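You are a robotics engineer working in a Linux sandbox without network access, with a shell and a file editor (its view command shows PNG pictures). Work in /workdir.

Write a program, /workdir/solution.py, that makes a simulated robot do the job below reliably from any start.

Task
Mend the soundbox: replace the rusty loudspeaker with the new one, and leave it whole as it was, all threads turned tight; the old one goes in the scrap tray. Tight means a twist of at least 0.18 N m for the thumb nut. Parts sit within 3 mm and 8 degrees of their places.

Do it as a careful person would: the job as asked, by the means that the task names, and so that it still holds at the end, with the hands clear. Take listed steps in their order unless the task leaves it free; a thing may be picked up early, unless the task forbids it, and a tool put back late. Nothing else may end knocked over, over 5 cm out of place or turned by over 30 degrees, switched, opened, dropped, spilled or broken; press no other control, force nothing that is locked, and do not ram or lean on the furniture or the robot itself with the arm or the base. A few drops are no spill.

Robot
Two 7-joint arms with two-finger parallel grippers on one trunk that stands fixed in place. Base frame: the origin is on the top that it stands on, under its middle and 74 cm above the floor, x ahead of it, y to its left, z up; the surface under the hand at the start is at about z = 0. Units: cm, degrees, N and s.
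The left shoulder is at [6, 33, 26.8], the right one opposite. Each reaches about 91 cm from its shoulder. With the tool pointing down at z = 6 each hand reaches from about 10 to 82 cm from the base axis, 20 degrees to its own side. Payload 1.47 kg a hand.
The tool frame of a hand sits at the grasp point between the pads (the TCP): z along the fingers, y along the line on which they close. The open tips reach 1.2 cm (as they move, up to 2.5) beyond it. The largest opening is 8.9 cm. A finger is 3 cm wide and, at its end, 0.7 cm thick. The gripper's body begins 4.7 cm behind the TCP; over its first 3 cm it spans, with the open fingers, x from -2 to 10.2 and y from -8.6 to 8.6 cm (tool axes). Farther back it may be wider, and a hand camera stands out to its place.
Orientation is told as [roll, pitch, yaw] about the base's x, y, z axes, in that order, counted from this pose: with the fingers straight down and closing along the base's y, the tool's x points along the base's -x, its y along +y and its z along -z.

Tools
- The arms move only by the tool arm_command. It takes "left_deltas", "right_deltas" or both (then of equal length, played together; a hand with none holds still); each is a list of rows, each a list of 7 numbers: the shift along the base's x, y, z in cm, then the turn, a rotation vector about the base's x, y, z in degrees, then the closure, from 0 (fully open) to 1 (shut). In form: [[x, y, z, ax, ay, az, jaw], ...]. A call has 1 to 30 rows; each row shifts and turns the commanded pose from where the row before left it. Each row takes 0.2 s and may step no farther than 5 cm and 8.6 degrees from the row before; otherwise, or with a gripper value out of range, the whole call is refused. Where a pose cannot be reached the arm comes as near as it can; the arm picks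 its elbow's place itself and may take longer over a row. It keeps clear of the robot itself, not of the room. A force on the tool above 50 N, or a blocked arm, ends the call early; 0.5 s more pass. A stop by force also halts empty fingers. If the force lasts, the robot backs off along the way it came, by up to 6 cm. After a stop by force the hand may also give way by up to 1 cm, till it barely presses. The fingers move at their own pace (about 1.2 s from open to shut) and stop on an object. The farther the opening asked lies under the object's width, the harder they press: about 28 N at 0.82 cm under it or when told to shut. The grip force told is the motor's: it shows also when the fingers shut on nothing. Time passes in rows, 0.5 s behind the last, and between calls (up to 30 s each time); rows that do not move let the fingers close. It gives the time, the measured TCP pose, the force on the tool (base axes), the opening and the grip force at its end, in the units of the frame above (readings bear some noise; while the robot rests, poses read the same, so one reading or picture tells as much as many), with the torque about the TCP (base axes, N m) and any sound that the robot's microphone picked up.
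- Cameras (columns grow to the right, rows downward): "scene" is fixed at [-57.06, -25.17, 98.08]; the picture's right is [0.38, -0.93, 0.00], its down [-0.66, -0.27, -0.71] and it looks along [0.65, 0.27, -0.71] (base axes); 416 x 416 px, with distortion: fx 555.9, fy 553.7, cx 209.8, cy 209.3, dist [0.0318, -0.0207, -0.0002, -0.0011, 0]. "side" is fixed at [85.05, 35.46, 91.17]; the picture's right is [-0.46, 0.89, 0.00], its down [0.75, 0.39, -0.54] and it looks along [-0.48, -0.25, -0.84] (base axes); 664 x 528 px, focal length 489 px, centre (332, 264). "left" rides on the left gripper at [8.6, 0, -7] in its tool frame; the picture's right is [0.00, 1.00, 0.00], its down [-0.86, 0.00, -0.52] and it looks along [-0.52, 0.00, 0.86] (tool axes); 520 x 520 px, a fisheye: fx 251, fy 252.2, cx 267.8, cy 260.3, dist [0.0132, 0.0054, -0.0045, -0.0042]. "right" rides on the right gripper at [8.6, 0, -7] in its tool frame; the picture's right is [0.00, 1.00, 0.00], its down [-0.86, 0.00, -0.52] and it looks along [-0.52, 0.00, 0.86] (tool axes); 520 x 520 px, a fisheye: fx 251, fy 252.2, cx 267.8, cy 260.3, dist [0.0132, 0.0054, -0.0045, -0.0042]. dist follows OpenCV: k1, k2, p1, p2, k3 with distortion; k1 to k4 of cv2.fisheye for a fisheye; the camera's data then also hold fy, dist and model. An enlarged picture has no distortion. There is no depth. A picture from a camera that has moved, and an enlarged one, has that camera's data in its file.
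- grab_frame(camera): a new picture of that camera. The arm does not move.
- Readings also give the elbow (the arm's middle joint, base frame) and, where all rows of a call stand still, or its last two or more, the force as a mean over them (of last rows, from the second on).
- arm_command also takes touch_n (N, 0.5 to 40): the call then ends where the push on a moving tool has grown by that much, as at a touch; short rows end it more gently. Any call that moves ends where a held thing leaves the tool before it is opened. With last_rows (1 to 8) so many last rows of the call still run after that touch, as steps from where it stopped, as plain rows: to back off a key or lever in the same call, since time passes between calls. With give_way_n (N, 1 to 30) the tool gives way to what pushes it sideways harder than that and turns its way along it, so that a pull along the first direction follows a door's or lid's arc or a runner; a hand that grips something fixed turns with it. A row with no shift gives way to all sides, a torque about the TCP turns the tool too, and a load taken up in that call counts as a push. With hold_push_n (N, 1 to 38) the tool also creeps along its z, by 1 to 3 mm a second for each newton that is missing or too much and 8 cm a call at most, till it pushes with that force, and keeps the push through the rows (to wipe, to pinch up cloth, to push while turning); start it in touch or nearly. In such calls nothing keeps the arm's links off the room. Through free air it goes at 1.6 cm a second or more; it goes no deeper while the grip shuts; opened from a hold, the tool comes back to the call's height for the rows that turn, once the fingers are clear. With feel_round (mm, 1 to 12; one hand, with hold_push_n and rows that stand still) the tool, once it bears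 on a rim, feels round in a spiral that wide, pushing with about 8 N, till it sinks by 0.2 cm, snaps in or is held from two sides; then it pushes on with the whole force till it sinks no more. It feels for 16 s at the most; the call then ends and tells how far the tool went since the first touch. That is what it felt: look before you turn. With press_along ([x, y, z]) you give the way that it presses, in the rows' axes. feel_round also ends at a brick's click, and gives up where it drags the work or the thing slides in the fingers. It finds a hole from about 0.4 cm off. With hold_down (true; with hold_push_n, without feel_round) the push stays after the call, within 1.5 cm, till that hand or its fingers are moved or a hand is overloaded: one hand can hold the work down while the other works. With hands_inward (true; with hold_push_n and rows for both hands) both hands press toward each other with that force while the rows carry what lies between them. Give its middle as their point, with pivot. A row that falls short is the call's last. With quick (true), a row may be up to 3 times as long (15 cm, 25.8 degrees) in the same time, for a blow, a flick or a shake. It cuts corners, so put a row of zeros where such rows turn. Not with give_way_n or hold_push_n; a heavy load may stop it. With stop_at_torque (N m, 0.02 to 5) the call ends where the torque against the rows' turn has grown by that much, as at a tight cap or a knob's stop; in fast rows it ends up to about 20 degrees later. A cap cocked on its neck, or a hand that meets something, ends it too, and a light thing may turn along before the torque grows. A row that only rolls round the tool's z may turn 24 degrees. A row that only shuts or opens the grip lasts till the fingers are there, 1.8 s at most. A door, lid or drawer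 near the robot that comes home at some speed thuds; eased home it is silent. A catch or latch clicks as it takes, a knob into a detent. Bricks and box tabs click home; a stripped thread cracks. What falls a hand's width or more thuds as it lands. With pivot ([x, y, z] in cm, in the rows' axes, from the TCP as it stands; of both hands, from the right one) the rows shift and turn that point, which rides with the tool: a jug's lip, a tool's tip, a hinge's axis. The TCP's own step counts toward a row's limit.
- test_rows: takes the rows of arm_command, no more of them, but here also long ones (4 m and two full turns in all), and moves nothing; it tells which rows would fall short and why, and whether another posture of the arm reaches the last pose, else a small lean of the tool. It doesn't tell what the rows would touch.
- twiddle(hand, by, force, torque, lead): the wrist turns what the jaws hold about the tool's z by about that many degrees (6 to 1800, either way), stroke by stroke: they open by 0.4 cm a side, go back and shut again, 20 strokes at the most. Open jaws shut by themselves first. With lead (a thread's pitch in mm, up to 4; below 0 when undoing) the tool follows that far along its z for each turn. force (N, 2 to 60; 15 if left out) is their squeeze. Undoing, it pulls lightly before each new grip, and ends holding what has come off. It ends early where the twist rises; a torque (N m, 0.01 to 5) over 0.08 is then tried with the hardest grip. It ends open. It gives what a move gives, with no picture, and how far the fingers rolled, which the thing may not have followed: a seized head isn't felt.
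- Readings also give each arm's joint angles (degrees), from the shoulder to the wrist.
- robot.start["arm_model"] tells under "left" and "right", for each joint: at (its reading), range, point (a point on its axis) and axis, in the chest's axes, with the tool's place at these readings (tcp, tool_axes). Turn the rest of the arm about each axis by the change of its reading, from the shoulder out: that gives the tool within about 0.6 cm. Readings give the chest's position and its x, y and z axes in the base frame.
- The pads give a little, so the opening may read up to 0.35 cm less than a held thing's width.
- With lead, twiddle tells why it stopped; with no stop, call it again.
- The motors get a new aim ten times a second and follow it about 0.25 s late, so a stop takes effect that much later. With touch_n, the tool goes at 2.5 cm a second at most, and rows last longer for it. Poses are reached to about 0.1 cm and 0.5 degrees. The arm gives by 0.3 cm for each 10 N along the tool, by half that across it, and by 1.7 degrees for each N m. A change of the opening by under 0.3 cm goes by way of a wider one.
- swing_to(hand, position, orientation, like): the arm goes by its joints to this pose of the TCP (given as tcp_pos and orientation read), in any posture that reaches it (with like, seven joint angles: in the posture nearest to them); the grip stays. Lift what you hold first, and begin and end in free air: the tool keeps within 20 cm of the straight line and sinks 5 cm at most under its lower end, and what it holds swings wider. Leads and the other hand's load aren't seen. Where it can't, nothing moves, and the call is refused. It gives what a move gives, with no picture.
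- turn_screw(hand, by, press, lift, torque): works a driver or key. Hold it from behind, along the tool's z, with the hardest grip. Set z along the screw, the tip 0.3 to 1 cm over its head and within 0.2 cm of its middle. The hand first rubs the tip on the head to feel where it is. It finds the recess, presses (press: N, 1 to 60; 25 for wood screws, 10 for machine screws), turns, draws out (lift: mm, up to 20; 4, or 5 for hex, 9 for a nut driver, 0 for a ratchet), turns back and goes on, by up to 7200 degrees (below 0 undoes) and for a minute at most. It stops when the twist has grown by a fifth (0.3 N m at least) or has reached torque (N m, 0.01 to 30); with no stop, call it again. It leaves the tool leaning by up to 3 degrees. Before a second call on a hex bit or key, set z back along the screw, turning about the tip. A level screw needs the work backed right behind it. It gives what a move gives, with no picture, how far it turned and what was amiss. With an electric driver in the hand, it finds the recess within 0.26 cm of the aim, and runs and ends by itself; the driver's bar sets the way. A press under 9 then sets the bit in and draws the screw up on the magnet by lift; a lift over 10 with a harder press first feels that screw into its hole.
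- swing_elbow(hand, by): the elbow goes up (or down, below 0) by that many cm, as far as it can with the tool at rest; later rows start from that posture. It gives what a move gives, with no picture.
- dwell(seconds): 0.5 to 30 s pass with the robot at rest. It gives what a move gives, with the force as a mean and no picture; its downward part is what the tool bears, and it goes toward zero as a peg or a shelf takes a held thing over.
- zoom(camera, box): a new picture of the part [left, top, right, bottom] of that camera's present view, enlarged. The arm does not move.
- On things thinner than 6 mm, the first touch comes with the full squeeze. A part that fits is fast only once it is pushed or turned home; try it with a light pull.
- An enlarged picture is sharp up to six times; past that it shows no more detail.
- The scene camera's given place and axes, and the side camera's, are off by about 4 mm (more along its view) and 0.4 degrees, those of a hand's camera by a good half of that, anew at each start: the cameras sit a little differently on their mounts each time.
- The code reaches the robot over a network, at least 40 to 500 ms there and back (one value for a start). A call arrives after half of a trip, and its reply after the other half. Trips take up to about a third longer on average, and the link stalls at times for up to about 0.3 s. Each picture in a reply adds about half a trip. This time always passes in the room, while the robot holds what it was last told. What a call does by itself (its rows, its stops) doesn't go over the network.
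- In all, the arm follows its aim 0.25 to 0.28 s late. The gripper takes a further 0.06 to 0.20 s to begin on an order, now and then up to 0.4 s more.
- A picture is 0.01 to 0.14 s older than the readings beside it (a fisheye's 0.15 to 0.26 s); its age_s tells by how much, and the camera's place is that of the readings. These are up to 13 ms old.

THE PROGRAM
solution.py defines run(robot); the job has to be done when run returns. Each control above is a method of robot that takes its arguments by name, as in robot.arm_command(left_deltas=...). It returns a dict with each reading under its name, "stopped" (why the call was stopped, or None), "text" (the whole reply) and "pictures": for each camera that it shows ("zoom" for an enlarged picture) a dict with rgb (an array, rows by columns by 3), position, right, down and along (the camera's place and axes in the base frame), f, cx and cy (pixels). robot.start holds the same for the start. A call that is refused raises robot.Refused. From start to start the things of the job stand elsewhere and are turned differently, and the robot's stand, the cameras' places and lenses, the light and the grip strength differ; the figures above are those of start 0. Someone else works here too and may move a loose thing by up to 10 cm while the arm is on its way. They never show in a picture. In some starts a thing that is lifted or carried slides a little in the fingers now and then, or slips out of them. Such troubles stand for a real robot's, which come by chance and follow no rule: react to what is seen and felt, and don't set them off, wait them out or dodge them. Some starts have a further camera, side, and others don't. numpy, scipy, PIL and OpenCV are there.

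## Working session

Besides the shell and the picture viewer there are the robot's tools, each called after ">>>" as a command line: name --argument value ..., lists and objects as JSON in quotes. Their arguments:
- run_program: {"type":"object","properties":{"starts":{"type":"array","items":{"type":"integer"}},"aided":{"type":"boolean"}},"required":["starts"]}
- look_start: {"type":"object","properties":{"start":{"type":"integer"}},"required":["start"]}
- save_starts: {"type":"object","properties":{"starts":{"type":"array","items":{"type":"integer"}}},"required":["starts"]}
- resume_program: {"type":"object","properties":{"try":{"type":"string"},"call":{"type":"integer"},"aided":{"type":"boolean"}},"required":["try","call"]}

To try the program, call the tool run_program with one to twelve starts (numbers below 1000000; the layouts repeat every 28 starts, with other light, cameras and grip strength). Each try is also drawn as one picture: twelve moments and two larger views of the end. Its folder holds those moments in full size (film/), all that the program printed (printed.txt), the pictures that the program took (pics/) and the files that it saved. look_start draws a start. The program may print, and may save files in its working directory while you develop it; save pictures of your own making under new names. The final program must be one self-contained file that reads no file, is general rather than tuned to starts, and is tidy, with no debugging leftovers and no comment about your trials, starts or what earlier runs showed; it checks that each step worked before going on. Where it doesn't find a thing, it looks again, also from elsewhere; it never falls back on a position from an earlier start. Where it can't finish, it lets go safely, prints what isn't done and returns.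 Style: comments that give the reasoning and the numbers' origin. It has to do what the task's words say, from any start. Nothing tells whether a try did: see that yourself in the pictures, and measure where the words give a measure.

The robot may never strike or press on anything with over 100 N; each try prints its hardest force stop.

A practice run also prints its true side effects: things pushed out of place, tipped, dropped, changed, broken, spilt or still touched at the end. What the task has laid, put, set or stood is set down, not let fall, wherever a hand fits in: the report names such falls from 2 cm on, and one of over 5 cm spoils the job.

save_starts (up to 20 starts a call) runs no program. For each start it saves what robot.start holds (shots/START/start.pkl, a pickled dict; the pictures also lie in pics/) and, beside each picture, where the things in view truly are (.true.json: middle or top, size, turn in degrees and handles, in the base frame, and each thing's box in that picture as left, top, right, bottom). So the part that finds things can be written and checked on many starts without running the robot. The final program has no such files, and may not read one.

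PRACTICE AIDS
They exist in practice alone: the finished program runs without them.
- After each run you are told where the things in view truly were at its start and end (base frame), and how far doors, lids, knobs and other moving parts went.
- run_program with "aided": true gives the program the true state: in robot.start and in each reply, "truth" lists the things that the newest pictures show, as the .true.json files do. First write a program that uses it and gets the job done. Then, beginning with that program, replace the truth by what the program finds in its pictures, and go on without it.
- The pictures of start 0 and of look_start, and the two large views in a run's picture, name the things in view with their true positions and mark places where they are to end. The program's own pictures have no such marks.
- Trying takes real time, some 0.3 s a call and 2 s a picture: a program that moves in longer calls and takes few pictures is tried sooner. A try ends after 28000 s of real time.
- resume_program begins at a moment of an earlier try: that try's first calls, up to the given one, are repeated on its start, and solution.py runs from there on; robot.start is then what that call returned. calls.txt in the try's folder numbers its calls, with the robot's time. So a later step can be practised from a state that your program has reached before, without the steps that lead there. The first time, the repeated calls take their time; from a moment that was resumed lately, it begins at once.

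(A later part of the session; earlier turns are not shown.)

```bash
cd /workdir; cat src/c_things.py src/d_arm.py
```

```text
# ---------------------------------------------------------------------------------------------------------------------
# The things of the job. Their sizes were measured in enlarged pictures and between the fingers.
# ---------------------------------------------------------------------------------------------------------------------

STUD_X = 5.9  # the two studs stand this far from the panel's middle
STUD_TOP = 9.0
NUT_MIDDLE = (0, 0, 0.95)  # of the nut's rim, which stands on a hub 0.5 high
HOLE = 0.6  # square holes, on studs of 0.4: 1 mm of play each way

# How far a first guess may be off (x, y, z, then turns about them), for a thing that lies flat and for one that may not.
FLAT = (1, 1, 0.4, 0.4, 0.4, 6)
LEVEL = (0.3, 0.3, 0, 0, 0, 1)
LOOSE = (1, 1, 0.8, 8, 6, 6)


class Thing(Shape):
    """A shape with its colours, the way to hold it, and its pose as last seen."""

    def __init__(self, name, size, seat=0.0, width=0.0, grip=0.0, plate=0.0, symmetry=180):
        super().__init__()
        self.name = name
        self.size = np.array(size)
        self.seat = seat  # the height of its underside when it is built in
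        self.width = width  # between the pads
        self.grip = grip  # the height of the TCP over its underside
        self.plate = plate  # the height over its underside at which the studs enter it
        self.symmetry = symmetry
        self.spots = []
        self.pose = None

    def paint(self, colours, z, *places):
        """Notes the colours to be seen at some places, and at their mirror images in both axes."""
        mirrored = {(x * i, y * j) for x, y in places for i in (1, -1) for j in (1, -1)}
        self.spots.append((colours, z, np.array(sorted(mirrored), float)))
        return self

    def holes(self, z):
        for x in (STUD_X, -STUD_X):
            self.mark(rectangle(HOLE, HOLE, x), z, weight=3)
        return self

    def corners(self, T, margin=0.0):
        outline = rectangle(*(self.size[:2] + 2 * margin))
        return apply(T, np.r_[np.c_[outline, np.zeros(4)], np.c_[outline, np.full(4, self.size[2])]])


def make_panel():
    panel = Thing("panel", (23, 13, 2.8))
    panel.solid(rectangle(23, 13), 0, 0.4, top=0.4).solid(rectangle(21, 11), 0.4, 2.8, sides=1, foot=1, shades=(REDDER, LIGHTER, DARKER))
    for x in (STUD_X, -STUD_X):
        panel.solid(oval(0.6, x=x, corners=6), 2.8, STUD_TOP, top=0)
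    panel.paint("brown", 2.8, (9.3, 4.3), (5, 4.5), (0, 4.5), (9.3, 0)).paint("brown black rust brass", 2.8, (4, 1))
    return panel.paint("table", 0, (14, 0), (13.5, 6), (8, 9), (0, 9))


def make_speaker(name, colour):
    speaker = Thing(name, (13.4, 5, 3.1), seat=2.8, width=3.6, grip=4.3)
    speaker.solid(rectangle(13.4, 5), 0, 0.3).holes(0.3).mark(oval(9, 4.4), 0.63, 0.3, DARKER)
    speaker.solid(oval(3.6), 1.9, 2.8, top=0).solid(oval(3.22), 2.8, 3.1)
    speaker.paint(colour, 0.9, (5.5, 1.3), (4, 1.9)).paint(colour, 3.7, (0.6, 0.6))
    return speaker.paint("black", 1.5, (3, 0.9)).paint("table tan red brown", 0.5, (8.5, 0), (5.5, 4.2))


def make_strap():
    strap = Thing("clamp strap", (13.4, 1.8, 1.1), seat=5.9, width=1.78, grip=2.8)
    strap.solid(rectangle(13.4, 1.8), 0, 0.3).holes(0.3).solid(rectangle(3.83, 1.78), 0.3, 1.1, foot=1)
    strap.paint("red", 1.1, (1.3, 0.3)).paint("steel glare", 0.3, (3.3, 0.3), (4.8, 0.3))
    return strap.paint("table brown black tan", 0, (0, 2.6), (4, 2))


def make_cover():
    cover = Thing("rear cover", (14.6, 5.9, 5.85), seat=2.8, width=1.62, grip=7.25, plate=4.2)
    cover.solid(rectangle(14.6, 5.9), 0, 4.48, sides=1, foot=1).holes(4.48)
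    cover.solid(rectangle(3.6, 1.62), 4.48, 5.85, top=0)
    for x in (2.5, 3, 3.5, 4):
        cover.mark(rectangle(0.13, 4.4, x), 4.48, 0.3, LIGHTER).mark(rectangle(0.13, 4.4, -x), 4.48, 0.3, LIGHTER)
    cover.paint("black", 4.48, (6.3, 2), (1, 2)).paint("black", 0, (6.3, 2), (0, 2))
    return cover.paint("table brown tan red", 2.2, (10.5, 0), (5, 6.2))


def make_nut():
    nut = Thing("thumb nut", (2.6, 2.6, 1.45), seat=7.3, width=2.6, grip=2.75, symmetry=30)
    # Its chamfer makes a second edge 0.5 mm inside the outline, but only at the outline does the colour change.
    nut.solid(oval(2.62, corners=12), 0.5, 1.41, sides=1, foot=1, shades=(YELLOWER, ANY, YELLOWER)).mark(oval(0.58, corners=12), 1.45, 0.3)
    nut.solid(oval(1.6, corners=12), 0, 0.5, top=0, sides=0.5, foot=0.5)
    return nut.paint("brass glare", 1.45, (0.55, 0.55)).paint("table brown black tan red", 0.7, (2.8, 0), (2, 2), (0, 2.8))


def make_tray():
    tray = Thing("scrap tray", (20, 13, 3))
    # Its round corners tell where the ends are when the speaker in the hand hides the rest of them.
    rim = np.concatenate([oval(1.8, corners=12)[3 * k:3 * k + 3] + corner for k, corner in enumerate(np.roll(rectangle(18.26, 11.26), -1, 0))])
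    tray.edges = Shape().solid(rim, 0, 3, shades=(REDDER, ANY, ANY)).edges
    tray.solid(rectangle(19, 12), 0, 0.4, top=0)
    for side in (1, -1):
        tray.solid(rectangle(19.4, 0.3, y=6.15 * side), 0, 2.8, top=0).solid(rectangle(0.3, 12.4, 9.65 * side), 0, 2.8, top=0)
    tray.paint("red", 2.5, (4, 5.3), (0, 5.3)).paint("red", 2.5, (8.8, 5.3), (8.8, 0))
    return tray.paint("table", 1.5, (12, 0), (12, 5)).paint("table", 1.5, (7, 8.5), (0, 8.5))


def search(view, thing, near, radius, height=0.0, count=4):
    """The level poses within radius of a point at which the picture best shows a thing's colours, with their scores."""
    cell = 0.5 if thing.size[1] < 10 else 1.0
    border = int(16 / cell)
    axis = np.arange(-int(radius / cell) - border, int(radius / cell) + border + 1) * cell
    x, y = np.meshgrid(near[0] + axis, near[1] + axis, indexing="ij")
    layers = []
    for colours, z, places in thing.spots:
        points = np.c_[x.ravel(), y.ravel(), np.full(x.size, z + height)]
        # What is out of sight speaks neither for nor against.
        layer = np.where(view.sees(points), view.shows(colours, points), 0.35).astype(np.float32)
        layers.append((cv2.GaussianBlur(layer.reshape(x.shape), (0, 0), 0.35 / cell), places))
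    yaws, inner = np.arange(0, thing.symmetry, 7.5 if thing.symmetry > 30 else 30), len(axis) - 2 * border
    scores = np.ones((len(yaws), inner, inner), np.float32)
    for score, yaw in zip(scores, yaws):
        for layer, places in layers:
            shifts = np.round(places @ pose(yaw=yaw)[:2, :2].T / cell).astype(int) + border
            score *= 0.15 + 0.85 * sum(layer[i:i + inner, j:j + inner] for i, j in shifts) / len(shifts)
    found = []
    for _ in range(count):
        k, i, j = np.unravel_index(scores.argmax(), scores.shape)
        score = float(scores[k, i, j]) ** (1 / len(layers))
        found.append((score, pose((x[i + border, j + border], y[i + border, j + border], height), yaws[k])))
        around = int(3 / cell)
        scores[:, max(i - around, 0):i + around + 1, max(j - around, 0):j + around + 1] = 0
    return [(score, T) for score, T in found if score > 0.55]


def colour_score(view, thing, T, screens=()):
    """How well the picture shows a thing's colours at a pose, as far as they are in sight; on the scale of search."""
    shares = []
    for colours, z, places in thing.spots:
        points = apply(T, np.c_[places, np.full(len(places), z)])
        shown = view.shows(colours, points)[view.sees(points, screens)]
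        shares.append(0.15 + 0.85 * (shown.sum() + 0.3) / (len(shown) + 0.5))
    return float(np.prod(shares) ** (1 / len(shares)))


def at_known_height(view, thing, T, z, screens=()):
    """One picture tells distance worst of all; this slides a fit along the line of sight to a level pose at a height."""
    ray = view.eye - apply(T, [0, 0, thing.size[2] / 2])
    level = pose(T[:3, 3] + ray * (z - T[2, 3]) / ray[2], yaw_of(T))
    return fit([view], thing, level, LEVEL, screens, (3, 2))[0]


def best_fit(view, thing, guesses, freedom, screens=()):
    """Fits a thing from several guesses; returns the best pose and the share of its edges that the picture shows."""

    def merit(result):
        # Where the picture leaves it open, as when a thing's ends are out of sight, the first guess holds.
        return result[1] - 0.05 * norm(result[0][:3, 3] - guesses[0][:3, 3])

    reach = float(np.clip(0.6 * view.scale(guesses[0][:3, 3]), 5, 16))
    rough = [fit([view], thing, T, freedom, screens, (reach, reach * 0.7, reach * 0.4, 3), 7) for T in guesses]
    return max((fit([view], thing, T, freedom, screens, (4, 3, 2)) for T, _ in sorted(rough, key=merit)[-2:]), key=merit)


def leanings(view, thing, T):
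    """A level pose, and the same one propped up at a side or an end, in the same place in the picture."""
    poses, middle = [], T[:3, 3] + [0, 0, 1.2]
    for roll, pitch in product((0, 11, -11, 22, -22), (0, 10, -10)):
        leaning = T @ nudge([0, 0, 0, roll, pitch, 0])
        rise = T[2, 3] - thing.corners(leaning)[:, 2].min()
        ray = view.eye - middle
        leaning[:3, 3] += ray / ray[2] * (rise - 0.6) + [0, 0, 0.6]
        poses.append(leaning)
    if thing.symmetry < 180:
        # A nut can also lean steeply, or stand on its rim.
        poses += [T @ pose((0, 0, 0.3), yaw) @ pitched(pitch, NUT_MIDDLE) @ pose(yaw=spin)
                  for yaw in range(0, 360, 30) for pitch, spin in ((35, 0), (35, 15), (60, 0), (90, 0))]
    return poses

# ---------------------------------------------------------------------------------------------------------------------
# The table and the arms
# ---------------------------------------------------------------------------------------------------------------------


HIGH = 39.0  # a TCP height that clears the leaflet (26.5) with a part in the hand

# Bulges of a way (outward from the shoulder, upward, in roll) that take the hand round its arm's base or the mast.
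STRAIGHT = (0, 0, 0)
DETOURS = list(product((0, 7, -5), (0, 8), (0, 80, -80)))


class Setback(Exception):
    """A step did not work out; it may be tried again after a new look."""


class Table:
    """A map, in cells of 1 cm, of where bare table was seen. The room is tight, so it also stands in for the walls."""

    def __init__(self, free_points):
        x, y = np.meshgrid(np.arange(-30.0, 100), np.arange(-90.0, 90), indexing="ij")
        self.points = np.dstack([x, y, 0 * x])
        self.bare = np.zeros(x.shape, bool)
        self.free_points = np.array(free_points)
        self.bounds = ConvexHull(self.free_points).equations

    def in_sight(self, view, slant):
        steep = norm(self.points[..., :2] - view.eye[:2], axis=2) < view.eye[2] * math.tan(math.radians(slant))
        return steep & view.sees(self.points.reshape(-1, 3)).reshape(steep.shape)

    def add(self, view):
        bare = self.in_sight(view, 65) & view.shows("table", self.points)
        self.bare |= ndimage.binary_opening(ndimage.binary_closing(bare), np.ones((5, 5)))
        # Walls are flat, so none stands between two places that are free.
        self.bounds = ConvexHull(np.r_[self.points[self.bare][:, :2], self.free_points]).equations

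    def room(self, xy):
        """How far a point is from the nearest place where a wall could be."""
        return -(self.bounds[:, :2] @ xy[:2] + self.bounds[:, 2]).max()

    def under(self, things, margin):
        return np.any([(abs(apply(inv(thing.pose), self.points)[..., :2]) < thing.size[:2] / 2 + margin).all(2) for thing in things], 0)

    def hidden(self, things):
        """The large patches of the table ahead of the robot that none of the things accounts for, as the leaflet's."""
        sides = ConvexHull(self.points[self.bare][:, :2]).equations
        hidden = (self.points[..., :2] @ sides[:, :2].T + sides[:, 2] < 0).all(2) & (self.points[..., 0] > 16)
        hidden &= ~self.bare & ~self.under(things, 2)
        return hidden & ndimage.binary_dilation(ndimage.binary_opening(hidden, np.ones((11, 11))), iterations=6)

    def distance(self, cells):
        """A function that tells how far points in plan are from the nearest of the cells."""
        field = ndimage.distance_transform_edt(~cells)
        return lambda xy: ndimage.map_coordinates(field, np.moveaxis(xy[..., :2] - self.points[0, 0, :2], -1, 0), order=1)


class Arm:
    """One arm. Its hand's turn about the vertical is planned as a roll: 0 with the camera away from the shoulder."""

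    def __init__(self, robot, readings, name):
        self.robot, self.readings, self.name = robot, readings, name
        self.side = 1 if name == "left" else -1
        self.shoulder = np.array(robot.start["arm_model"][name]["point"][0][:2])
        self.closure = 0.0
        self.mount, self.focal_share = CAMERA_MOUNT, 1.0

    def call(self, control, **arguments):
        """Calls a control that moves this arm; returns why it stopped, or an empty text."""
        reply = getattr(self.robot, control)(**arguments)
        self.readings.update(reply)
        log_call(self, control, arguments, reply)  #DBG
        return reply["stopped"] or ""

    @property
    def gap(self):
        return self.readings[self.name + "_finger_gap"]

    @property
    def pose(self):
        T = pose(self.readings[self.name + "_tcp_pos"])
        T[:3, :3] = Rotation.from_euler("xyz", self.readings[self.name + "_orientation"], degrees=True).as_matrix()
        return T

    def polar(self, T):
        """A hand pose's bearing and distance from the shoulder, and its roll."""
        dx, dy = T[:2, 3] - self.shoulder
        bearing = math.degrees(math.atan2(dy, dx))
        return bearing, math.hypot(dx, dy), wrap(yaw_of(T) - bearing + 180)

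    def from_polar(self, bearing, distance, z, roll):
        return pose([*(self.shoulder + distance * heading(bearing)), z], roll + bearing - 180)

    @property
    def roll(self):
        """The present roll; the last joint tells which way round it is counted."""
        joint = self.side * self.readings[self.name + "_joint angles"][6]
        return joint + wrap(self.polar(self.pose)[2] - joint)

    def elbow(self, T):
        """Where the raised elbow is in plan, from the arm model's links (29.8 and 35.1, and 7.6 across the wrist)."""
        bearing, distance, _ = self.polar(T @ WRIST)
        out, up = distance - 7.6, (T @ WRIST)[2, 3] - 26.8
        span = math.hypot(out, up)
        opening = math.acos(np.clip((29.8 ** 2 + span ** 2 - 35.1 ** 2) / (2 * 29.8 * span), -1, 1))
        return self.shoulder + 29.8 * math.cos(math.atan2(up, out) + opening) * heading(bearing)

    def clearance(self, T, table):
        """The room left to the walls, with the gripper's two sides, the camera, the wrist and the elbow taken as balls."""
        centres = [*apply(T, [(0, 5.5, 7), (0, -5.5, 7), CAMERA_MOUNT[:3, 3], WRIST[:3, 3]]), self.elbow(T)]
        return min(table.room(centre) - radius for centre, radius in zip(centres, (4, 4, 4, 9.5, 12)))

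    def rows(self, goals, step, bulge=STRAIGHT):
        """Rows through the goals along straight lines, never past the roll's end. The first is bowed by bulge."""
        start, roll, poses = self.pose, self.roll, [self.pose]
        for goal in goals:
            goal_roll = self.polar(goal)[2]
            leans = [six_of(T @ pose(yaw=-yaw_of(T)))[3:] for T in (start, goal)]

            def between(share):
                out, up, extra_roll = np.multiply(bulge, math.sin(math.pi * share))
                T = pose(start[:3, 3] + share * (goal[:3, 3] - start[:3, 3]))
                T[:3, 3] += [*(out * heading(self.polar(T)[0])), up]
                rolled = np.clip(roll + share * (goal_roll - roll) + extra_roll, min(-120, roll, goal_roll), max(120, roll, goal_roll))
                turned = pose(yaw=rolled + self.polar(T)[0] - 180)
                return nudge([*T[:3, 3], *(leans[0] + share * (leans[1] - leans[0]))]) @ turned

            shares = np.linspace(0, 1, 25)
            steps = differences([between(share) for share in shares])
            effort = np.maximum(norm(steps[:, :3], axis=1) / step, norm(steps[:, 3:], axis=1) / 7.5) + 1e-6
            effort = np.r_[0, np.cumsum(effort)]
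            marks = np.linspace(0, effort[-1], math.ceil(effort[-1]) + 1)[1:]
            poses += [between(share) for share in np.interp(marks, effort, shares)]
            start, roll, bulge = goal, goal_roll, STRAIGHT
        return differences(poses)

    def can(self, goals, bulge=STRAIGHT):
        rows = self.rows(goals, 4, bulge)
        batch = math.ceil(len(rows) / 30)
        merged = [[*part[:, :3].sum(0), *total_turn(part[:, 3:]), self.closure]
                  for part in np.split(rows, range(batch, len(rows), batch))]
        reply = self.robot.test_rows(**{self.name + "_deltas": np.array(merged).tolist()})
        log_test(self, goals, reply)  #DBG
        return "every row is in reach" in reply["text"]

    def play(self, rows, **options):
        """Runs rows. Returns whether the touch asked for ended them; any other stop is a setback."""
        rows = np.c_[rows, np.full(len(rows), self.closure)]
        for first in range(0, len(rows), 30):
            stopped = self.call("arm_command", **{self.name + "_deltas": rows[first:first + 30].tolist()}, **options)
            if "as much as was asked" in stopped:
                return True
            if stopped:
                raise Setback(f"the {self.name} arm was stopped: {stopped}")
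        return False

    def move(self, *goals, step=3.0, bulge=STRAIGHT, **options):
        # A still row at the end lets the arm come to rest before a picture is taken.
        touched = self.play(np.r_[self.rows(goals, step, bulge), np.zeros((1, 6))], **options)
        if not touched and norm(self.pose[:3, 3] - goals[-1][:3, 3]) > 1.0:
            raise Setback(f"the {self.name} arm fell short of its aim")
        return touched

    def rise(self, z, **options):
        """Goes straight up to a height, if it is lower."""
        by = z - self.pose[2, 3]
        count = math.ceil(by / 2.5)
        return by > 0.3 and self.play([[0, 0, by / count, 0, 0, 0]] * count, **options)

    def settle(self, goal, within):
        """The joints move in jumps of up to 1 mm at the hand, so small corrections are repeated till one lands well."""
        self.move(goal, step=0.5)
        for _ in range(8):
            error = differences([self.pose, goal])[0]
            if norm(error[:2]) + abs(math.radians(error[5])) * STUD_X / 2 < within:
                return
            self.play([error * 0.7])

    def spread(self, gap):
        """Opens the fingers to a gap; 0 grips with the full force."""
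        self.closure = closure_for(gap)
        self.play(np.zeros((1, 6)))

    def unwind(self):
        """Goes up high, and swings into the posture with the elbow over the shoulder and the wrist off its roll's end."""
        self.rise(HIGH)
        bearing, distance, _ = self.polar(self.pose)
        roll = np.clip(self.roll, -120, 120)
        goal = self.from_polar(bearing, max(distance - 3, 25), self.pose[2, 3], roll)
        stopped = self.call("swing_to", hand=self.name, position=goal[:3, 3].tolist(),
                            orientation=[0.0, 0.0, wrap(yaw_of(goal))],
                            like=[-self.side * bearing, -35, 0, 130, 0, 85, self.side * roll])
        if stopped:
            raise Setback(f"the {self.name} arm was stopped: {stopped}")


def closure_for(gap):
    return float(np.clip(1 - gap / 8.85, 0, 1))


def differences(poses):
    """The shifts and turns, in the base's axes, from each pose to the next."""
    poses = np.array(poses)
    turns = Rotation.from_matrix(poses[1:, :3, :3] @ poses[:-1, :3, :3].transpose(0, 2, 1))
    return np.c_[np.diff(poses[:, :3, 3], axis=0), turns.as_rotvec(degrees=True)]


def total_turn(turns):
    total = np.eye(4)
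    for turn in turns:
        total = nudge([0, 0, 0, *turn]) @ total
    return six_of(total)[3:]


def raised(T, by):
    return pose((0, 0, by)) @ T


def at_height(T, z):
    return raised(T, z - T[2, 3])
```

```bash
cd /workdir; cat src/e_job.py src/z_dbg.py; cat build.py run_drop2.py
```

```text
# ---------------------------------------------------------------------------------------------------------------------
# Seeing
# ---------------------------------------------------------------------------------------------------------------------

CLEAR = STUD_TOP + 2.5  # the height at which fingertips and carried parts pass over the work
GOOD_EDGES = 0.62  # a thing in plain view shows over 0.7 of its edges, a wrong guess seldom over 0.5


class Bench:
    """The robot at its table: what is where, and how to look at it and get to it."""

    def __init__(self, robot):
        self.robot, self.readings = robot, dict(robot.start)
        self.arms = {name: Arm(robot, self.readings, name) for name in ("left", "right")}
        self.arm = self.arms["left"]
        self.panel, self.tray, self.cover, self.strap = make_panel(), make_tray(), make_cover(), make_strap()
        self.old, self.new = make_speaker("rusty loudspeaker", "rust"), make_speaker("new loudspeaker", "brass")
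        self.nuts = [make_nut(), make_nut()]
        self.things = [self.panel, self.tray, self.cover, self.strap, self.old, self.new, *self.nuts]
        # The parts on the panel, each with its place in the panel's axes.
        self.built = {part: pose((0, 0, part.seat)) for part in (self.old, self.strap, self.cover)}
        self.built.update({nut: pose((x, 0, nut.seat)) for nut, x in zip(self.nuts, (STUD_X, -STUD_X))})
        self.carried, self.held = None, None  # the part in the hand, and its pose in the hand's axes
        self.calibrated = False

        views = {name: View(picture) for name, picture in robot.start["pictures"].items()}
        self.table_colours = {name: view.table_colour for name, view in views.items()}
        # The room is open right behind the robot, where the cameras are, and where the hands start.
        free = [(-25, 45), (-25, -45), *(view.eye[:2] for view in views.values())]
        free += [arm.pose[:2, 3] + 7 * heading(angle) for arm in self.arms.values() for angle in range(0, 360, 45)]
        self.table = Table(free)
        for name, view in views.items():
            self.table.add(self.mounted(view, name))

    @property
    def other_arm(self):
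        return self.arms["right" if self.arm.name == "left" else "left"]

    def mounted(self, view, camera):
        """Gives a hand camera's view its calibration and its fingers. The TCP's reading is truer than its told place."""
        if camera in self.arms:
            arm = self.arms[camera]
            view.hand = view.camera @ inv(CAMERA_MOUNT)
            view.hand[:3, 3] = arm.pose[:3, 3]
            view.camera, view.focal = view.hand @ arm.mount, view.focal * arm.focal_share
            view.screens = [(hand_shape(arm.gap), view.hand)]
        return view

    def wide(self, camera):
        picture = self.robot.grab_frame(camera=camera)["pictures"][camera]
        view = self.mounted(View(picture, self.table_colours[camera]), camera)
        self.table.add(view)
        return view

    def enlarged(self, points, camera=None):
        """An enlarged picture that takes in the points, or None where most of them are out of that camera's field."""
        camera = camera or self.arm.name
        lens = View(self.robot.start["pictures"][camera], self.table_colours[camera])
        if camera in self.arms:
            lens.camera = self.arms[camera].pose @ self.arms[camera].mount
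        if not lens.inside(lens.project(points.mean(0)), 25) or lens.inside(lens.project(points)).mean() < 0.5:
            return None
        # The enlargement is a flat picture that spans the box's corners; 45 degrees off the axis it grows too coarse.
        local = apply(inv(lens.camera), points)
        flat = local[:, :2] / np.maximum(local[:, 2:], 1)
        limit = max(1.0, abs(flat.mean(0)).max() + 0.4)
        flat = np.clip(flat, -limit, limit)
        middle, half = (flat.min(0) + flat.max(0)) / 2, max(np.ptp(flat, axis=0).max() / 2, 0.09)
        corners = lens.project(apply(lens.camera, np.c_[rectangle(2 * half, 2 * half, *middle), np.ones(4)]), limit=1.4)
        size = lens.rgb.shape[1::-1]
        box = np.r_[np.clip(np.sort(corners, axis=0)[1], 0, size), np.clip(np.sort(corners, axis=0)[2], 0, size)]
        picture = self.robot.zoom(camera=camera, box=box.tolist())
        return self.mounted(View(picture["pictures"]["zoom"], self.table_colours[camera]), camera)

    def screens(self, thing, T):
        """What may hide a thing at the pose T: the part in the hand, and what is built on the panel."""
        screens = [(self.carried, self.arm.pose @ self.held)] if self.carried not in (None, thing) else []
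        panel = T if thing is self.panel else self.panel.pose
        if panel is not None:
            screens += [(part, panel @ place) for part, place in self.built.items() if part is not thing]
            screens += [(self.panel, panel)] * (thing is not self.panel)
        return screens

    def note(self, thing, T):
        """Keeps a thing's new pose, with the same end first as before."""
        if thing.pose is not None:
            T = T @ pose(yaw=round((yaw_of(thing.pose) - yaw_of(T)) / thing.symmetry) * thing.symmetry)
        thing.pose = T
        if thing is self.panel:
            for part, place in self.built.items():
                part.pose = T @ place

    def recognise(self, thing, view, guesses, freedom):
        """Fits a thing in a picture, and keeps its pose if edges and colours both bear it out."""
        screens = self.screens(thing, guesses[0])
        T, edges = best_fit(view, thing, guesses, freedom, screens)
        colours = colour_score(view, thing, T, self.screens(thing, T))
        log_fit(self, view, thing, T, edges, colours)  #DBG
        if edges < GOOD_EDGES or edges + colours < 1.3:
            return False
        rest = thing.seat if thing in self.built else 0
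        resting = not thing.width or abs(T[2, 3] - rest) < 0.2 and tilt_of(T) < 3
        # During the calibration the camera's error in distance is left in the pose: the next picture will show it too.
        if resting and (self.calibrated or thing is not self.panel):
            T = at_known_height(view, thing, T, rest, screens)
        self.note(thing, T)
        return True

    def check(self, thing, view=None):
        """Looks whether a thing is about where it should be, and measures it there."""
        view = view or self.enlarged(thing.corners(thing.pose, 1.2))
        freedom = LOOSE if thing.width else FLAT
        if thing in self.nuts and tilt_of(thing.pose) < 5:
            freedom = (0.6, 0.6, 0.2, 2, 2, 8)
        shifts = [(0, 0, 0), (0.6, 0, 0), (-0.6, 0, 0), (0, 0.6, 0), (0, -0.6, 0)]
        if not thing.width:
            # Seen from afar, the panel and the tray are told worst along their length and in height.
            shifts += [(1.8, 0, 0), (-1.8, 0, 0), (0, 0, 0.4), (0, 0, -0.4)]
        guesses = [thing.pose @ pose(shift, yaw) for shift in shifts for yaw in (0, 15)[:1 + (thing in self.nuts)]]
        return view is not None and self.recognise(thing, view, guesses, freedom)

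    def is_mistaken(self, thing, T, view):
        """Whether a nut at the pose T would be in line with the other nut, or with the brass of the new speaker."""
        if thing not in self.nuts:
            return False
        others = [apply(nut.pose, NUT_MIDDLE) for nut in self.nuts if nut is not thing]
        others += [apply(self.new.pose, (x, 0, 1)) for x in (-5, 0, 5)] * (self.new not in self.built)
        ray = apply(T, NUT_MIDDLE) - view.eye
        return norm(np.cross(others - view.eye, ray), axis=1).min() < 2 * norm(ray)

    def spot(self, thing, view, camera):
        """Seeks a thing in a wide picture, and enlarges the likeliest places to make sure."""
        near, radius = ((35, 0), 62) if thing.pose is None else (thing.pose[:3, 3], 40)
        found = search(view, thing, near, radius)
        if self.panel.pose is not None and thing.width:
            # A part that has slipped may have come to lie on the work.
            top = max([self.panel.size[2]] + [part.seat + min(part.size[2], 4.5) for part in self.built if part.seat < thing.seat])
            found += search(view, thing, self.panel.pose[:3, 3], 10, top, 2)
        ranked = []
        for score, T in found:
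            if not self.is_mistaken(thing, T, view):
                guesses = leanings(view, thing, T)[::3] if thing.width else [T]
                ranked.append((score + best_fit(view, thing, guesses, LOOSE if thing.width else FLAT, self.screens(thing, T))[1] / 2, T))
        for _, T in sorted(ranked, key=lambda entry: -entry[0])[:2]:
            close = self.enlarged(thing.corners(T, 3), camera)
            if close is None:
                continue
            for _, T in search(close, thing, T[:3, 3], 3, T[2, 3], 1):
                if self.is_mistaken(thing, T, close):
                    continue
                turned = [T @ pose((x, 0, 0), yaw) for x in (0, 0.5, -0.5) for yaw in (0, 7, -7)]
                if thing.width and self.recognise(thing, close, leanings(close, thing, T) + turned, LOOSE):
                    return True
                if not thing.width and self.recognise(thing, close, turned, FLAT):
                    return True
        return False

    def find(self, things, arms):
        """Looks for things through every camera, and then from new viewpoints with the given arms."""
        missing, unseen = list(things), norm(self.table.points[..., :2] - (25, 0), axis=2) < 60
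        cameras = sorted(self.table_colours, key=lambda name: (name != self.arm.name, name not in self.arms))
        for _ in range(7):
            for camera in cameras:
                view = self.wide(camera)
                missing = [thing for thing in missing if not self.spot(thing, view, camera)]
                if not missing:
                    return
                if camera in self.arms:
                    unseen &= ~self.table.in_sight(view, 40)
            cameras = [self.change_viewpoint(arms, unseen).name]
        raise Setback(f"the {missing[0].name} is nowhere to be seen")

    def change_viewpoint(self, arms, unseen):
        """Takes one of the hands to the safe pose that shows most of what is unseen; returns its arm."""
        lens, options = View(self.robot.start["pictures"]["left"], np.zeros(3)), []
        cells = self.table.points[unseen & ndimage.binary_fill_holes(ndimage.binary_dilation(self.table.bare, iterations=8))][::7]
        for arm, bearing, distance, roll in product(arms, range(-90, 91, 18), (26, 36, 48), (-110, -55, 0, 55, 110)):
            goal = arm.from_polar(bearing, distance, HIGH, roll)
            if arm.clearance(goal, self.table) > 1:
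                lens.camera = goal @ CAMERA_MOUNT
                steep = norm(cells[:, :2] - lens.eye[:2], axis=1) < 0.8 * lens.eye[2]
                options.append(((steep & (lens.project(cells)[:, 1] < 340) & lens.sees(cells)).sum(), arm, goal))
        for arm in arms:
            arm.rise(HIGH)
        for _, arm, goal in sorted(options, key=lambda option: -option[0])[:25]:
            if arm.can([goal]):
                arm.move(goal)
                return arm
        raise Setback("there is no safe place to look from")

    # -----------------------------------------------------------------------------------------------------------------
    # Getting about
    # -----------------------------------------------------------------------------------------------------------------

    def awkwardness(self, T):
        """0 for an easy hand pose; it grows with the roll, near the ends of the reach and near walls."""
        arm = self.arm
        _, distance, roll = arm.polar(T @ WRIST)
        cost = (roll / 130) ** 4 + max(0, 24 - distance) / 4 + max(0, distance - 62) / 6
        return cost + max(0, -arm.clearance(raised(T, 8), self.table))

    def obstruction(self, hand, gap, part):
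        """How deep the hand, at a pose and an opening, would be in the table or in things other than a part."""
        points = apply(hand, hand_underside(gap))
        others = [thing for thing in self.things if thing is not part and norm(thing.pose[:2, 3] - hand[:2, 3]) < 25]
        return max([0.1 - points[:, 2].min(), 0] + [thing.depth(apply(inv(thing.pose), points)) for thing in others])

    def make_way(self, sites):
        """Parks the idle arm high, clear of the walls, and far from the lines along which the other one reaches."""
        idle, options = self.other_arm, []
        reach = np.concatenate([np.linspace(self.arm.shoulder, site[:2], 12) for site in sites])
        for bearing, distance, roll in product(range(-90, 91, 10), (23, 28, 34, 42), (-100, -50, 0, 50, 100)):
            goal = idle.from_polar(bearing, distance, HIGH + 9, roll)
            if idle.clearance(goal, self.table) > 1:
                room = min(norm(reach - point[:2], axis=1).min() for point in (goal[:, 3], (goal @ CAMERA_MOUNT)[:, 3]))
                options.append((min(room, 34) - 0.05 * norm(goal[:2, 3] - idle.pose[:2, 3]) - 0.005 * abs(roll - idle.roll), goal))
        for _, goal in sorted(options, key=lambda option: -option[0])[:20]:
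            if idle.can([goal]):
                idle.move(goal)
                return

    def travel_height(self):
        lowest = self.carried.corners(self.held)[:, 2].min() if self.carried else 0
        return CLEAR + max(2.5, -lowest)

    def go(self, options):
        """Of some options, each a pose to go to and those to follow, goes to the first within reach, and returns it."""
        arm = self.arm
        sites = [arm.pose[:, 3], self.panel.pose[:, 3], options[0][0][:, 3]]
        for remedy, bulges in ((None, [STRAIGHT, (7, 0, 0)]), (lambda: self.make_way(sites), DETOURS), (arm.unwind, DETOURS)):
            if remedy:
                remedy()
            for (hover, *goals), bulge in product(options, bulges):
                near = norm(hover[:2, 3] - arm.pose[:2, 3]) < 1.5
                z = max(hover[2, 3], arm.pose[2, 3] if near or arm.pose[2, 3] > 26 else self.travel_height())
                arm.rise(z)
                start, way = arm.pose, [at_height(hover, z), hover]
                if arm.can(way + goals, bulge):
                    # Where a wall could be, the hand goes slowly and stops at a touch.
                    gently = {"touch_n": 10} if arm.clearance(hover, self.table) < 0 else {}
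                    log("   WALL", round(arm.clearance(hover, self.table), 1)) if gently else 0  #DBG
                    if arm.move(*way, bulge=bulge, **gently):
                        arm.move(start)
                        raise Setback("the hand has touched something on its way")
                    return (hover, *goals)
        raise Setback("the place is out of reach")

    def begin(self):
        """Finds the work, chooses the arm for it, and calibrates that arm's camera."""
        for arm in self.arms.values():
            # The wrists start near the end of their roll, where the elbow would swing out to make up for it.
            arm.unwind()
        self.find([self.panel, self.new, self.tray], list(self.arms.values()))
        sites = [thing.pose[:, 3] for thing in (*self.nuts, self.new, self.tray)]

        def unfitness(arm):
            distances = np.array([norm(site[:2] - arm.shoulder) for site in sites])
            return (np.maximum(20 - distances, 0) * 4 + np.maximum(distances - 55, 0)).sum() + distances.mean() / 10

        self.arm = min(self.arms.values(), key=unfitness)
        self.make_way(sites)
        self.calibrate()

    def view_panel(self, roll=None, shift=0.0, z=19.0):
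        """Brings the camera over the panel, from where all its outline shows, and measures it; returns the picture."""
        for _ in range(3):
            middle = pose([*self.panel.pose[:2, 3], z], yaw_of(self.panel.pose))
            if roll is None:
                poses = sorted((middle, middle @ pose(yaw=180)), key=self.awkwardness)
            else:
                poses = [self.arm.from_polar(*self.arm.polar(middle)[:2], z, share * roll) for share in (1, 0.5, 0)]
            self.go([[T @ pose((x, y, 0))] for T in poses for x, y in ((4, shift), (0, 0))])
            view = self.enlarged(self.panel.corners(self.panel.pose, 0.5))
            if self.check(self.panel, view):
                return view
            self.find([self.panel], [self.arm])
        raise Setback("the panel could not be measured")

    def calibrate(self):
        """The camera sits some mm off its told place. Its true mount is the one with which all views of the box agree."""
        arm, seen = self.arm, []
        sense = 1 if arm.roll > 0 else -1
        for roll, shift, z in ((85, 0, 29), (85, 0, 16), (30, 4, 16), (-30, -4, 16), (-85, 0, 19)):
            view = self.view_panel(sense * roll, shift, z)
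            # Each view is first fitted freely on its own, to find out which edge is which.
            for thing in (self.panel, self.cover):
                screens = self.screens(thing, thing.pose)
                T, _ = fit([view], thing, thing.pose, (0.5, 0.5, 0.5, 0.5, 0.5, 2), screens, (10, 6, 4, 3, 2))
                seen.append((thing, Edges(view, thing, T, screens, 8).match(2), view.focal))

        level = pose([*self.panel.pose[:2, 3], 0], yaw_of(self.panel.pose))

        def misfit(x):
            panel = level @ pose((x[7], x[8], 0), x[9])
            poses = {self.panel: panel, self.cover: panel @ pose((x[10], x[11], self.cover.seat), x[12])}
            errors = [x[:7] / [0.3, 0.3, 0.5, 0.3, 0.3, 0.3, 0.005]]
            for thing, edges, focal in seen:
                edges.view.focal = focal * (1 + x[6])
                errors.append(edges.misfit(poses[thing], edges.view.hand @ CAMERA_MOUNT @ nudge(x[:6])) * edges.trust ** 0.5)
            return np.concatenate(errors)

        result = least_squares(misfit, np.zeros(13), loss="soft_l1", x_scale=[1] * 6 + [0.01] + [1] * 6, max_nfev=30)
        log("calibration", r2(result.x[:6]), round(result.x[6], 4), r2(result.x[7:]), np.percentile(abs(result.fun), 85).round(2))  #DBG
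        if np.percentile(abs(result.fun), 85) > 1.5:
            raise Setback("the views of the box disagree, as if it had been moved in between")
        arm.mount, arm.focal_share, self.calibrated = CAMERA_MOUNT @ nudge(result.x[:6]), 1 + result.x[6], True
        self.note(self.panel, level @ pose((*result.x[7:9], 0), result.x[9]))

#DBGFILE
import json
LOG = []
def log(*a):
    with open("log.txt", "a") as f:
        f.write(" ".join(map(str, a)) + "\n")
def r2(x): return "[" + " ".join(f"{v:.2f}" for v in x) + "]"
def log_call(arm, control, arguments, reply):
    n = arm.name
    extra = {k: v for k, v in arguments.items() if k in ("touch_n", "by", "torque", "feel_round")}
    known = ("stops so far", "stopped", "time", "left", "right", "chest", "head")
    more = [x[:160] for x in reply["text"].split("\n") if not x.startswith(known)]
    log(f"{reply['time']:.0f}", n[0], control[:3], len(arguments.get(n + "_deltas", [])), extra or "", r2(reply[n + "_tcp_pos"]), reply[n + "_orientation"], "F", reply[n + "_wrist_force"],
        "gap", reply[n + "_finger_gap"], "e", round(float(np.cross(heading(arm.polar(arm.pose @ WRIST)[0]), np.array(reply[n + "_elbow"][:2]) - arm.shoulder))), "j", round(reply[n + "_joint angles"][2]), round(reply[n + "_joint angles"][6]), (reply["stopped"] or "")[:110], more or "")
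def log_test(arm, goals, reply):
    if "every row is in reach" not in reply["text"]:
        log("   cannot", arm.name, r2(goals[-1][:3, 3]), round(arm.polar(goals[-1])[2]), reply["text"][:200].replace("\n", " "))
COUNT = [0]
def log_fit(bench, view, thing, T, edges, colours=0, tag=""):
    COUNT[0] += 1
    log("   fit", COUNT[0], tag, thing.name, r2(T[:3, 3]), f"yaw {yaw_of(T):.1f} tilt {tilt_of(T):.1f} edges {edges:.2f} col {colours:.2f}")
    im = np.ascontiguousarray(view.rgb[:, :, ::-1]).astype("u1")
    e = Edges(view, thing, T, bench.screens(thing, T))
    if len(e.points):
        e.match(2)
        for p, m, o in zip(e.pixels, e.matched, e.offset):
            cv2.circle(im, (int(p[0] * 8), int(p[1] * 8)), 6, (0, 255, 0) if m and abs(o) < 1.2 else (255, 0, 255), -1, cv2.LINE_AA, 3)
    cv2.putText(im, f"{COUNT[0]} {tag} {thing.name} {edges:.2f} {colours:.2f}", (5, 40), 0, .7, (0, 255, 255), 2)
    cv2.imwrite(f"fit{COUNT[0]:03d}.jpg", im)
    import pickle
    keep = {k: v for k, v in view.__dict__.items() if k not in ("rgb", "tints", "screens")}
    pickle.dump((keep, cv2.imencode(".png", view.rgb.astype("u1"))[1], thing.name, T, bench.arm.gap, bench.held, bench.panel.pose, [(p.name, q) for p, q in bench.built.items()], bench.carried and bench.carried.name), open(f"fit{COUNT[0]:03d}.pkl", "wb"))
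import sys,glob,re
final='final' in sys.argv; out=''
for f in sorted(glob.glob('/workdir/src/*.py')):
    s=open(f).read()
    if s.startswith('#DBGFILE') and final: continue
    out+=s.rstrip('\n')+'\n\n\n'
if final: out=''.join(l for l in out.splitlines(True) if '#DBG' not in l)
for a in sys.argv[1:]:
    if a.endswith('.py'): out+=open(a).read()
out=re.sub(r'\n{4,}','\n\n\n',out).rstrip('\n')+'\n'
open('/workdir/solution.py','w').write(out); compile(out,'solution.py','exec'); print(len(out.splitlines()),'lines')

# ---- practice only: opens the fingers in mid-carry, and saves the program's state at each setback for resume_program
import random, pickle
_play, _init, _recover, B, DROPS = Arm.play, Mender.__init__, Mender.recover, [], {}
def init(self, robot):
    _init(self, robot); B.append(self); random.seed(int(abs(robot.start["left_tcp_pos"][0]) * 1000) + SEED)
Mender.__init__ = init
def dump(self):
    ix = {id(t): i for i, t in enumerate(self.things)}; n = lambda t: None if t is None else ix[id(t)]
    pickle.dump(dict(start=dict(self.robot.start), arm=self.arm.name, mount=self.arm.mount, focal=self.arm.focal_share, poses=[t.pose for t in self.things],
                     built={n(t): p for t, p in self.built.items()}, carried=n(self.carried), held=self.held, lost=n(self.lost), label=self.label,
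                     bare=self.table.bare, bounds=self.table.bounds, closure=self.arm.closure), open(f"state{self.readings['time']:.0f}.pk", "wb"))
def recover(self):
    dump(self); _recover(self)
Mender.recover = recover
def play(self, rows, **options):
    b, rows = B[0] if B else None, np.asarray(rows, float)
    if b and b.carried is not None and self is b.arm and b.carried not in b.nuts and not getattr(b, "rolling", None):
        part = b.carried; ks = [k for k in range(min(len(rows), 26)) if norm(rows[k, :2]) > 0.8]
        if ks and DROPS.get(part.name, 0) < MOST and random.random() < CHANCE:
            DROPS[part.name] = DROPS.get(part.name, 0) + 1
            k = random.choice(ks)
            r = np.c_[rows, np.full(len(rows), self.closure)][:k + 4]; r[k:, 6] = 0.3
            if len(r) < k + 4: r = np.r_[r, [[0, 0, 0, 0, 0, 0, 0.3]] * (k + 4 - len(r))]
            self.call("arm_command", **{self.name + "_deltas": r.tolist()}, **options)
            self.robot.dwell(seconds=1)
            th = [t for c in b.table_colours for t in self.robot.grab_frame(camera=c)["truth"] if t["name"] == part.name][:1]
            log("DROP", part.name, f"v {norm(rows[k, :2]) * 5:.0f} panel", r2(six_of(inv(b.panel.pose) @ self.pose)[:2]), [(t["centre"], t["yaw"], t["tilt"]) for t in th])
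            _play(self, [[0, 0, 2.5, 0, 0, 0]] * 1); self.closure = 1; _play(self, np.zeros((1, 6)))
            if th and th[0]["tilt"] > 45 and QUIT:
                dump(b); raise SystemExit("side")
            raise Setback("injected")
    return _play(self, rows, **options)
Arm.play = play
_run = run
def run(robot):
    _steps = Mender.steps
    Mender.steps = lambda self: _steps(self)[:8]
    try: _run(robot)
    except SystemExit: print("side")
SEED, CHANCE, MOST, QUIT = 0, 0.6, 3, True
```

```bash
cd /workdir; cp -r src /tmp/src_039; python3 build.py final; grep -n "log(\|log_\|DBG\|r2(" solution.py | head; python3 -m pyflakes solution.py 2>&1 | head
```

```text
1531 lines
184:# Ranges of log(red / green), log(blue / green) and log(green), each counted from the table's in the same camera, which
212:        light = np.log(cv2.GaussianBlur(self.rgb, (0, 0), 1) + 6)
219:        tints = tints[(tints[:, 2] > np.log(60)) & (tints[:, 2] < np.log(245))]
python3.13: No module named pyflakes
```

>>> run_program --starts '[112,132]'

```text
start 112: the program ran to its end; ended at 1871 s after 578 calls; force stops 0; side effects: none; picture: runs/040_start112/film.png
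truly, at the start (base frame, cm): speaker panel middle [38.3, 12.7, 4.5], turned -103.0 degrees; new loudspeaker middle [60.2, 37.6, 2.3], turned -136.0 degrees; rear cover middle [38.3, 12.7, 5.7], turned -103.0 degrees; thumb nut middle [39.6, 18.4, 8.0], turned -103.0 degrees; thumb nut middle [36.9, 6.9, 8.0], turned -103.0 degrees; pod scrap top [13.4, -10.3, 0.4], turned -161.0 degrees; leaflet middle [60.2, -2.1, 13.3], turned -132.0 degrees; spares board middle [53.3, 40.2, 0.8], turned -147.0 degrees; scrap tray middle [13.4, -10.3, 1.5], turned -161.0 degrees
truly, at the end (base frame, cm): speaker panel middle [37.9, 12.8, 4.5], turned -102.0 degrees; new loudspeaker middle [37.9, 12.7, 4.3], turned -102.0 degrees; clamp strap middle [37.9, 12.8, 6.4], turned -102.0 degrees; rear cover middle [37.9, 12.8, 5.7], turned -102.0 degrees; thumb nut middle [39.2, 18.5, 8.0], turned -3.0 degrees; thumb nut middle [36.7, 7.0, 8.0], turned -31.0 degrees; rusty loudspeaker middle [13.3, -10.3, 2.0], turned -161.0 degrees; pod scrap top [13.4, -10.3, 0.4], turned -161.0 degrees; leaflet middle [60.2, -2.1, 13.3], turned -132.0 degrees; spares board middle [53.3, 40.2, 0.8], turned -147.0 degrees
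The soundbox is mended.

start 132: the program ran to its end; ended at 1836 s after 713 calls; force stops 1, the hardest at 71 N; side effects: none; picture: runs/040_start132/film.png
truly, at the start (base frame, cm): speaker panel middle [15.4, -11.9, 4.5], turned -94.0 degrees; new loudspeaker middle [15.7, 19.6, 2.5], turned -169.0 degrees; rear cover middle [15.4, -11.9, 5.7], turned -94.0 degrees; thumb nut middle [15.8, -6.0, 8.0], turned -94.0 degrees; thumb nut middle [15.0, -17.8, 8.0], turned -94.0 degrees; pod scrap top [22.0, -47.4, 0.4], turned -60.0 degrees; leaflet middle [39.5, -3.7, 13.3], turned -84.0 degrees; scrap tray middle [22.0, -47.4, 1.5], turned -60.0 degrees
truly, at the end (base frame, cm): speaker panel middle [15.1, -12.0, 4.5], turned -94.0 degrees; new loudspeaker middle [15.1, -12.1, 4.3], turned -94.0 degrees; rear cover middle [15.1, -12.0, 5.7], turned -94.0 degrees; thumb nut middle [15.6, -6.2, 8.0], turned 150.0 degrees; thumb nut middle [14.7, -17.9, 8.0], turned 125.0 degrees; rusty loudspeaker middle [22.0, -47.6, 2.0], turned 120.0 degrees; pod scrap top [22.0, -47.4, 0.4], turned -60.0 degrees; leaflet middle [39.5, -3.7, 13.3], turned -84.0 degrees; spares board middle [11.9, 12.6, 0.8], turned -104.0 degrees; scrap tray middle [22.0, -47.4, 1.5], turned -60.0 degrees
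truly, parts that move: cooker lid turns from 0 (shut) to 95 (open) degrees: -0 at the start, -0 to -0 on the way, -0 at the end
Trying to find the panel: the right arm was stopped: stopped in row 25 (left hand): the force on the tool passed its limit at 71 N (the readings are from after the stop) (hand on the other arm); the commanded pose is now the measured one.
Trying to find the panel: it found no way there; nothing moved.
Trying to find the panel: it found no way there; nothing moved.
Trying to find the panel: it found no way there; nothing moved.
Trying to find the panel: it found no way there; nothing moved.
The soundbox is mended.
```

```bash
cd /workdir; head -70 runs/040_start132/calls.txt | cut -c1-220; ls runs/040_start132 runs/040_start132/film; ls runs/040_start132/pics | head -50
```

```text
1 1.6 s arm_command
2 2.8 s swing_to
3 3.9 s arm_command
4 5.5 s swing_to
5 5.5 s grab_frame
6 5.9 s zoom
7 6.2 s zoom
8 7.2 s zoom
9 7.7 s zoom
10 8.3 s zoom
11 8.6 s grab_frame
12 8.9 s zoom
13 10.2 s zoom
14 10.9 s zoom
15 11.4 s grab_frame
16 11.9 s zoom
17 12.6 s zoom
18 13.3 s grab_frame
19 13.9 s zoom
20 14.5 s zoom
21 15.1 s test_rows
22 20.6 s arm_command
23 21.8 s swing_to
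24 22.8 s swing_to
25 22.9 s grab_frame
26 23.2 s zoom
27 24.5 s zoom
28 25.1 s zoom
29 25.8 s zoom
30 26.0 s grab_frame
31 27.1 s zoom
32 27.8 s zoom
33 28.2 s test_rows
34 31.4 s arm_command
35 31.4 s test_rows
36 34.6 s arm_command
37 34.7 s zoom
38 35.3 s test_rows
39 37.3 s arm_command
40 37.4 s zoom
41 37.9 s test_rows
42 40.5 s arm_command
43 40.5 s zoom
44 41.1 s test_rows
45 43.7 s arm_command
46 43.8 s zoom
47 45.2 s arm_command
48 45.3 s test_rows
49 47.9 s arm_command
50 47.9 s zoom
51 48.6 s test_rows
52 51.4 s arm_command
53 51.5 s zoom
54 52.0 s test_rows
55 53.7 s arm_command
56 55.3 s arm_command
57 55.4 s zoom
58 58.6 s arm_command
59 58.6 s zoom
60 62.0 s arm_command
61 63.0 s arm_command
62 65.7 s arm_command
63 73.6 s twiddle
64 76.8 s arm_command
65 84.6 s twiddle
66 87.8 s arm_command
67 95.6 s twiddle
68 98.8 s arm_command
69 106.7 s twiddle
70 108.1 s arm_command
runs/040_start132:
calls.txt
film
film.png
pics
printed.txt
solution.py

runs/040_start132/film:
00_0s.png
01_44s.png
02_96s.png
03_181s.png
04_299s.png
05_415s.png
06_653s.png
07_852s.png
08_1054s.png
09_1312s.png
10_1533s.png
11_1836s.png
000_left.json
000_left.png
000_right.json
000_right.png
000_scene.json
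000_scene.png
000_side.json
000_side.png
006_left.json
006_left.png
007_zoom.json
007_zoom.png
008_zoom.json
008_zoom.png
009_zoom.json
009_zoom.png
010_zoom.json
010_zoom.png
011_zoom.json
011_zoom.png
012_right.json
012_right.png
013_zoom.json
013_zoom.png
014_zoom.json
014_zoom.png
015_zoom.json
015_zoom.png
017_scene.json
017_scene.png
018_zoom.json
018_zoom.png
019_zoom.json
019_zoom.png
020_side.json
020_side.png
021_zoom.json
021_zoom.png
022_zoom.json
022_zoom.png
032_left.json
032_left.png
033_zoom.json
033_zoom.png
034_zoom.json
034_zoom.png
035_zoom.json
035_zoom.png
036_zoom.json
036_zoom.png
```

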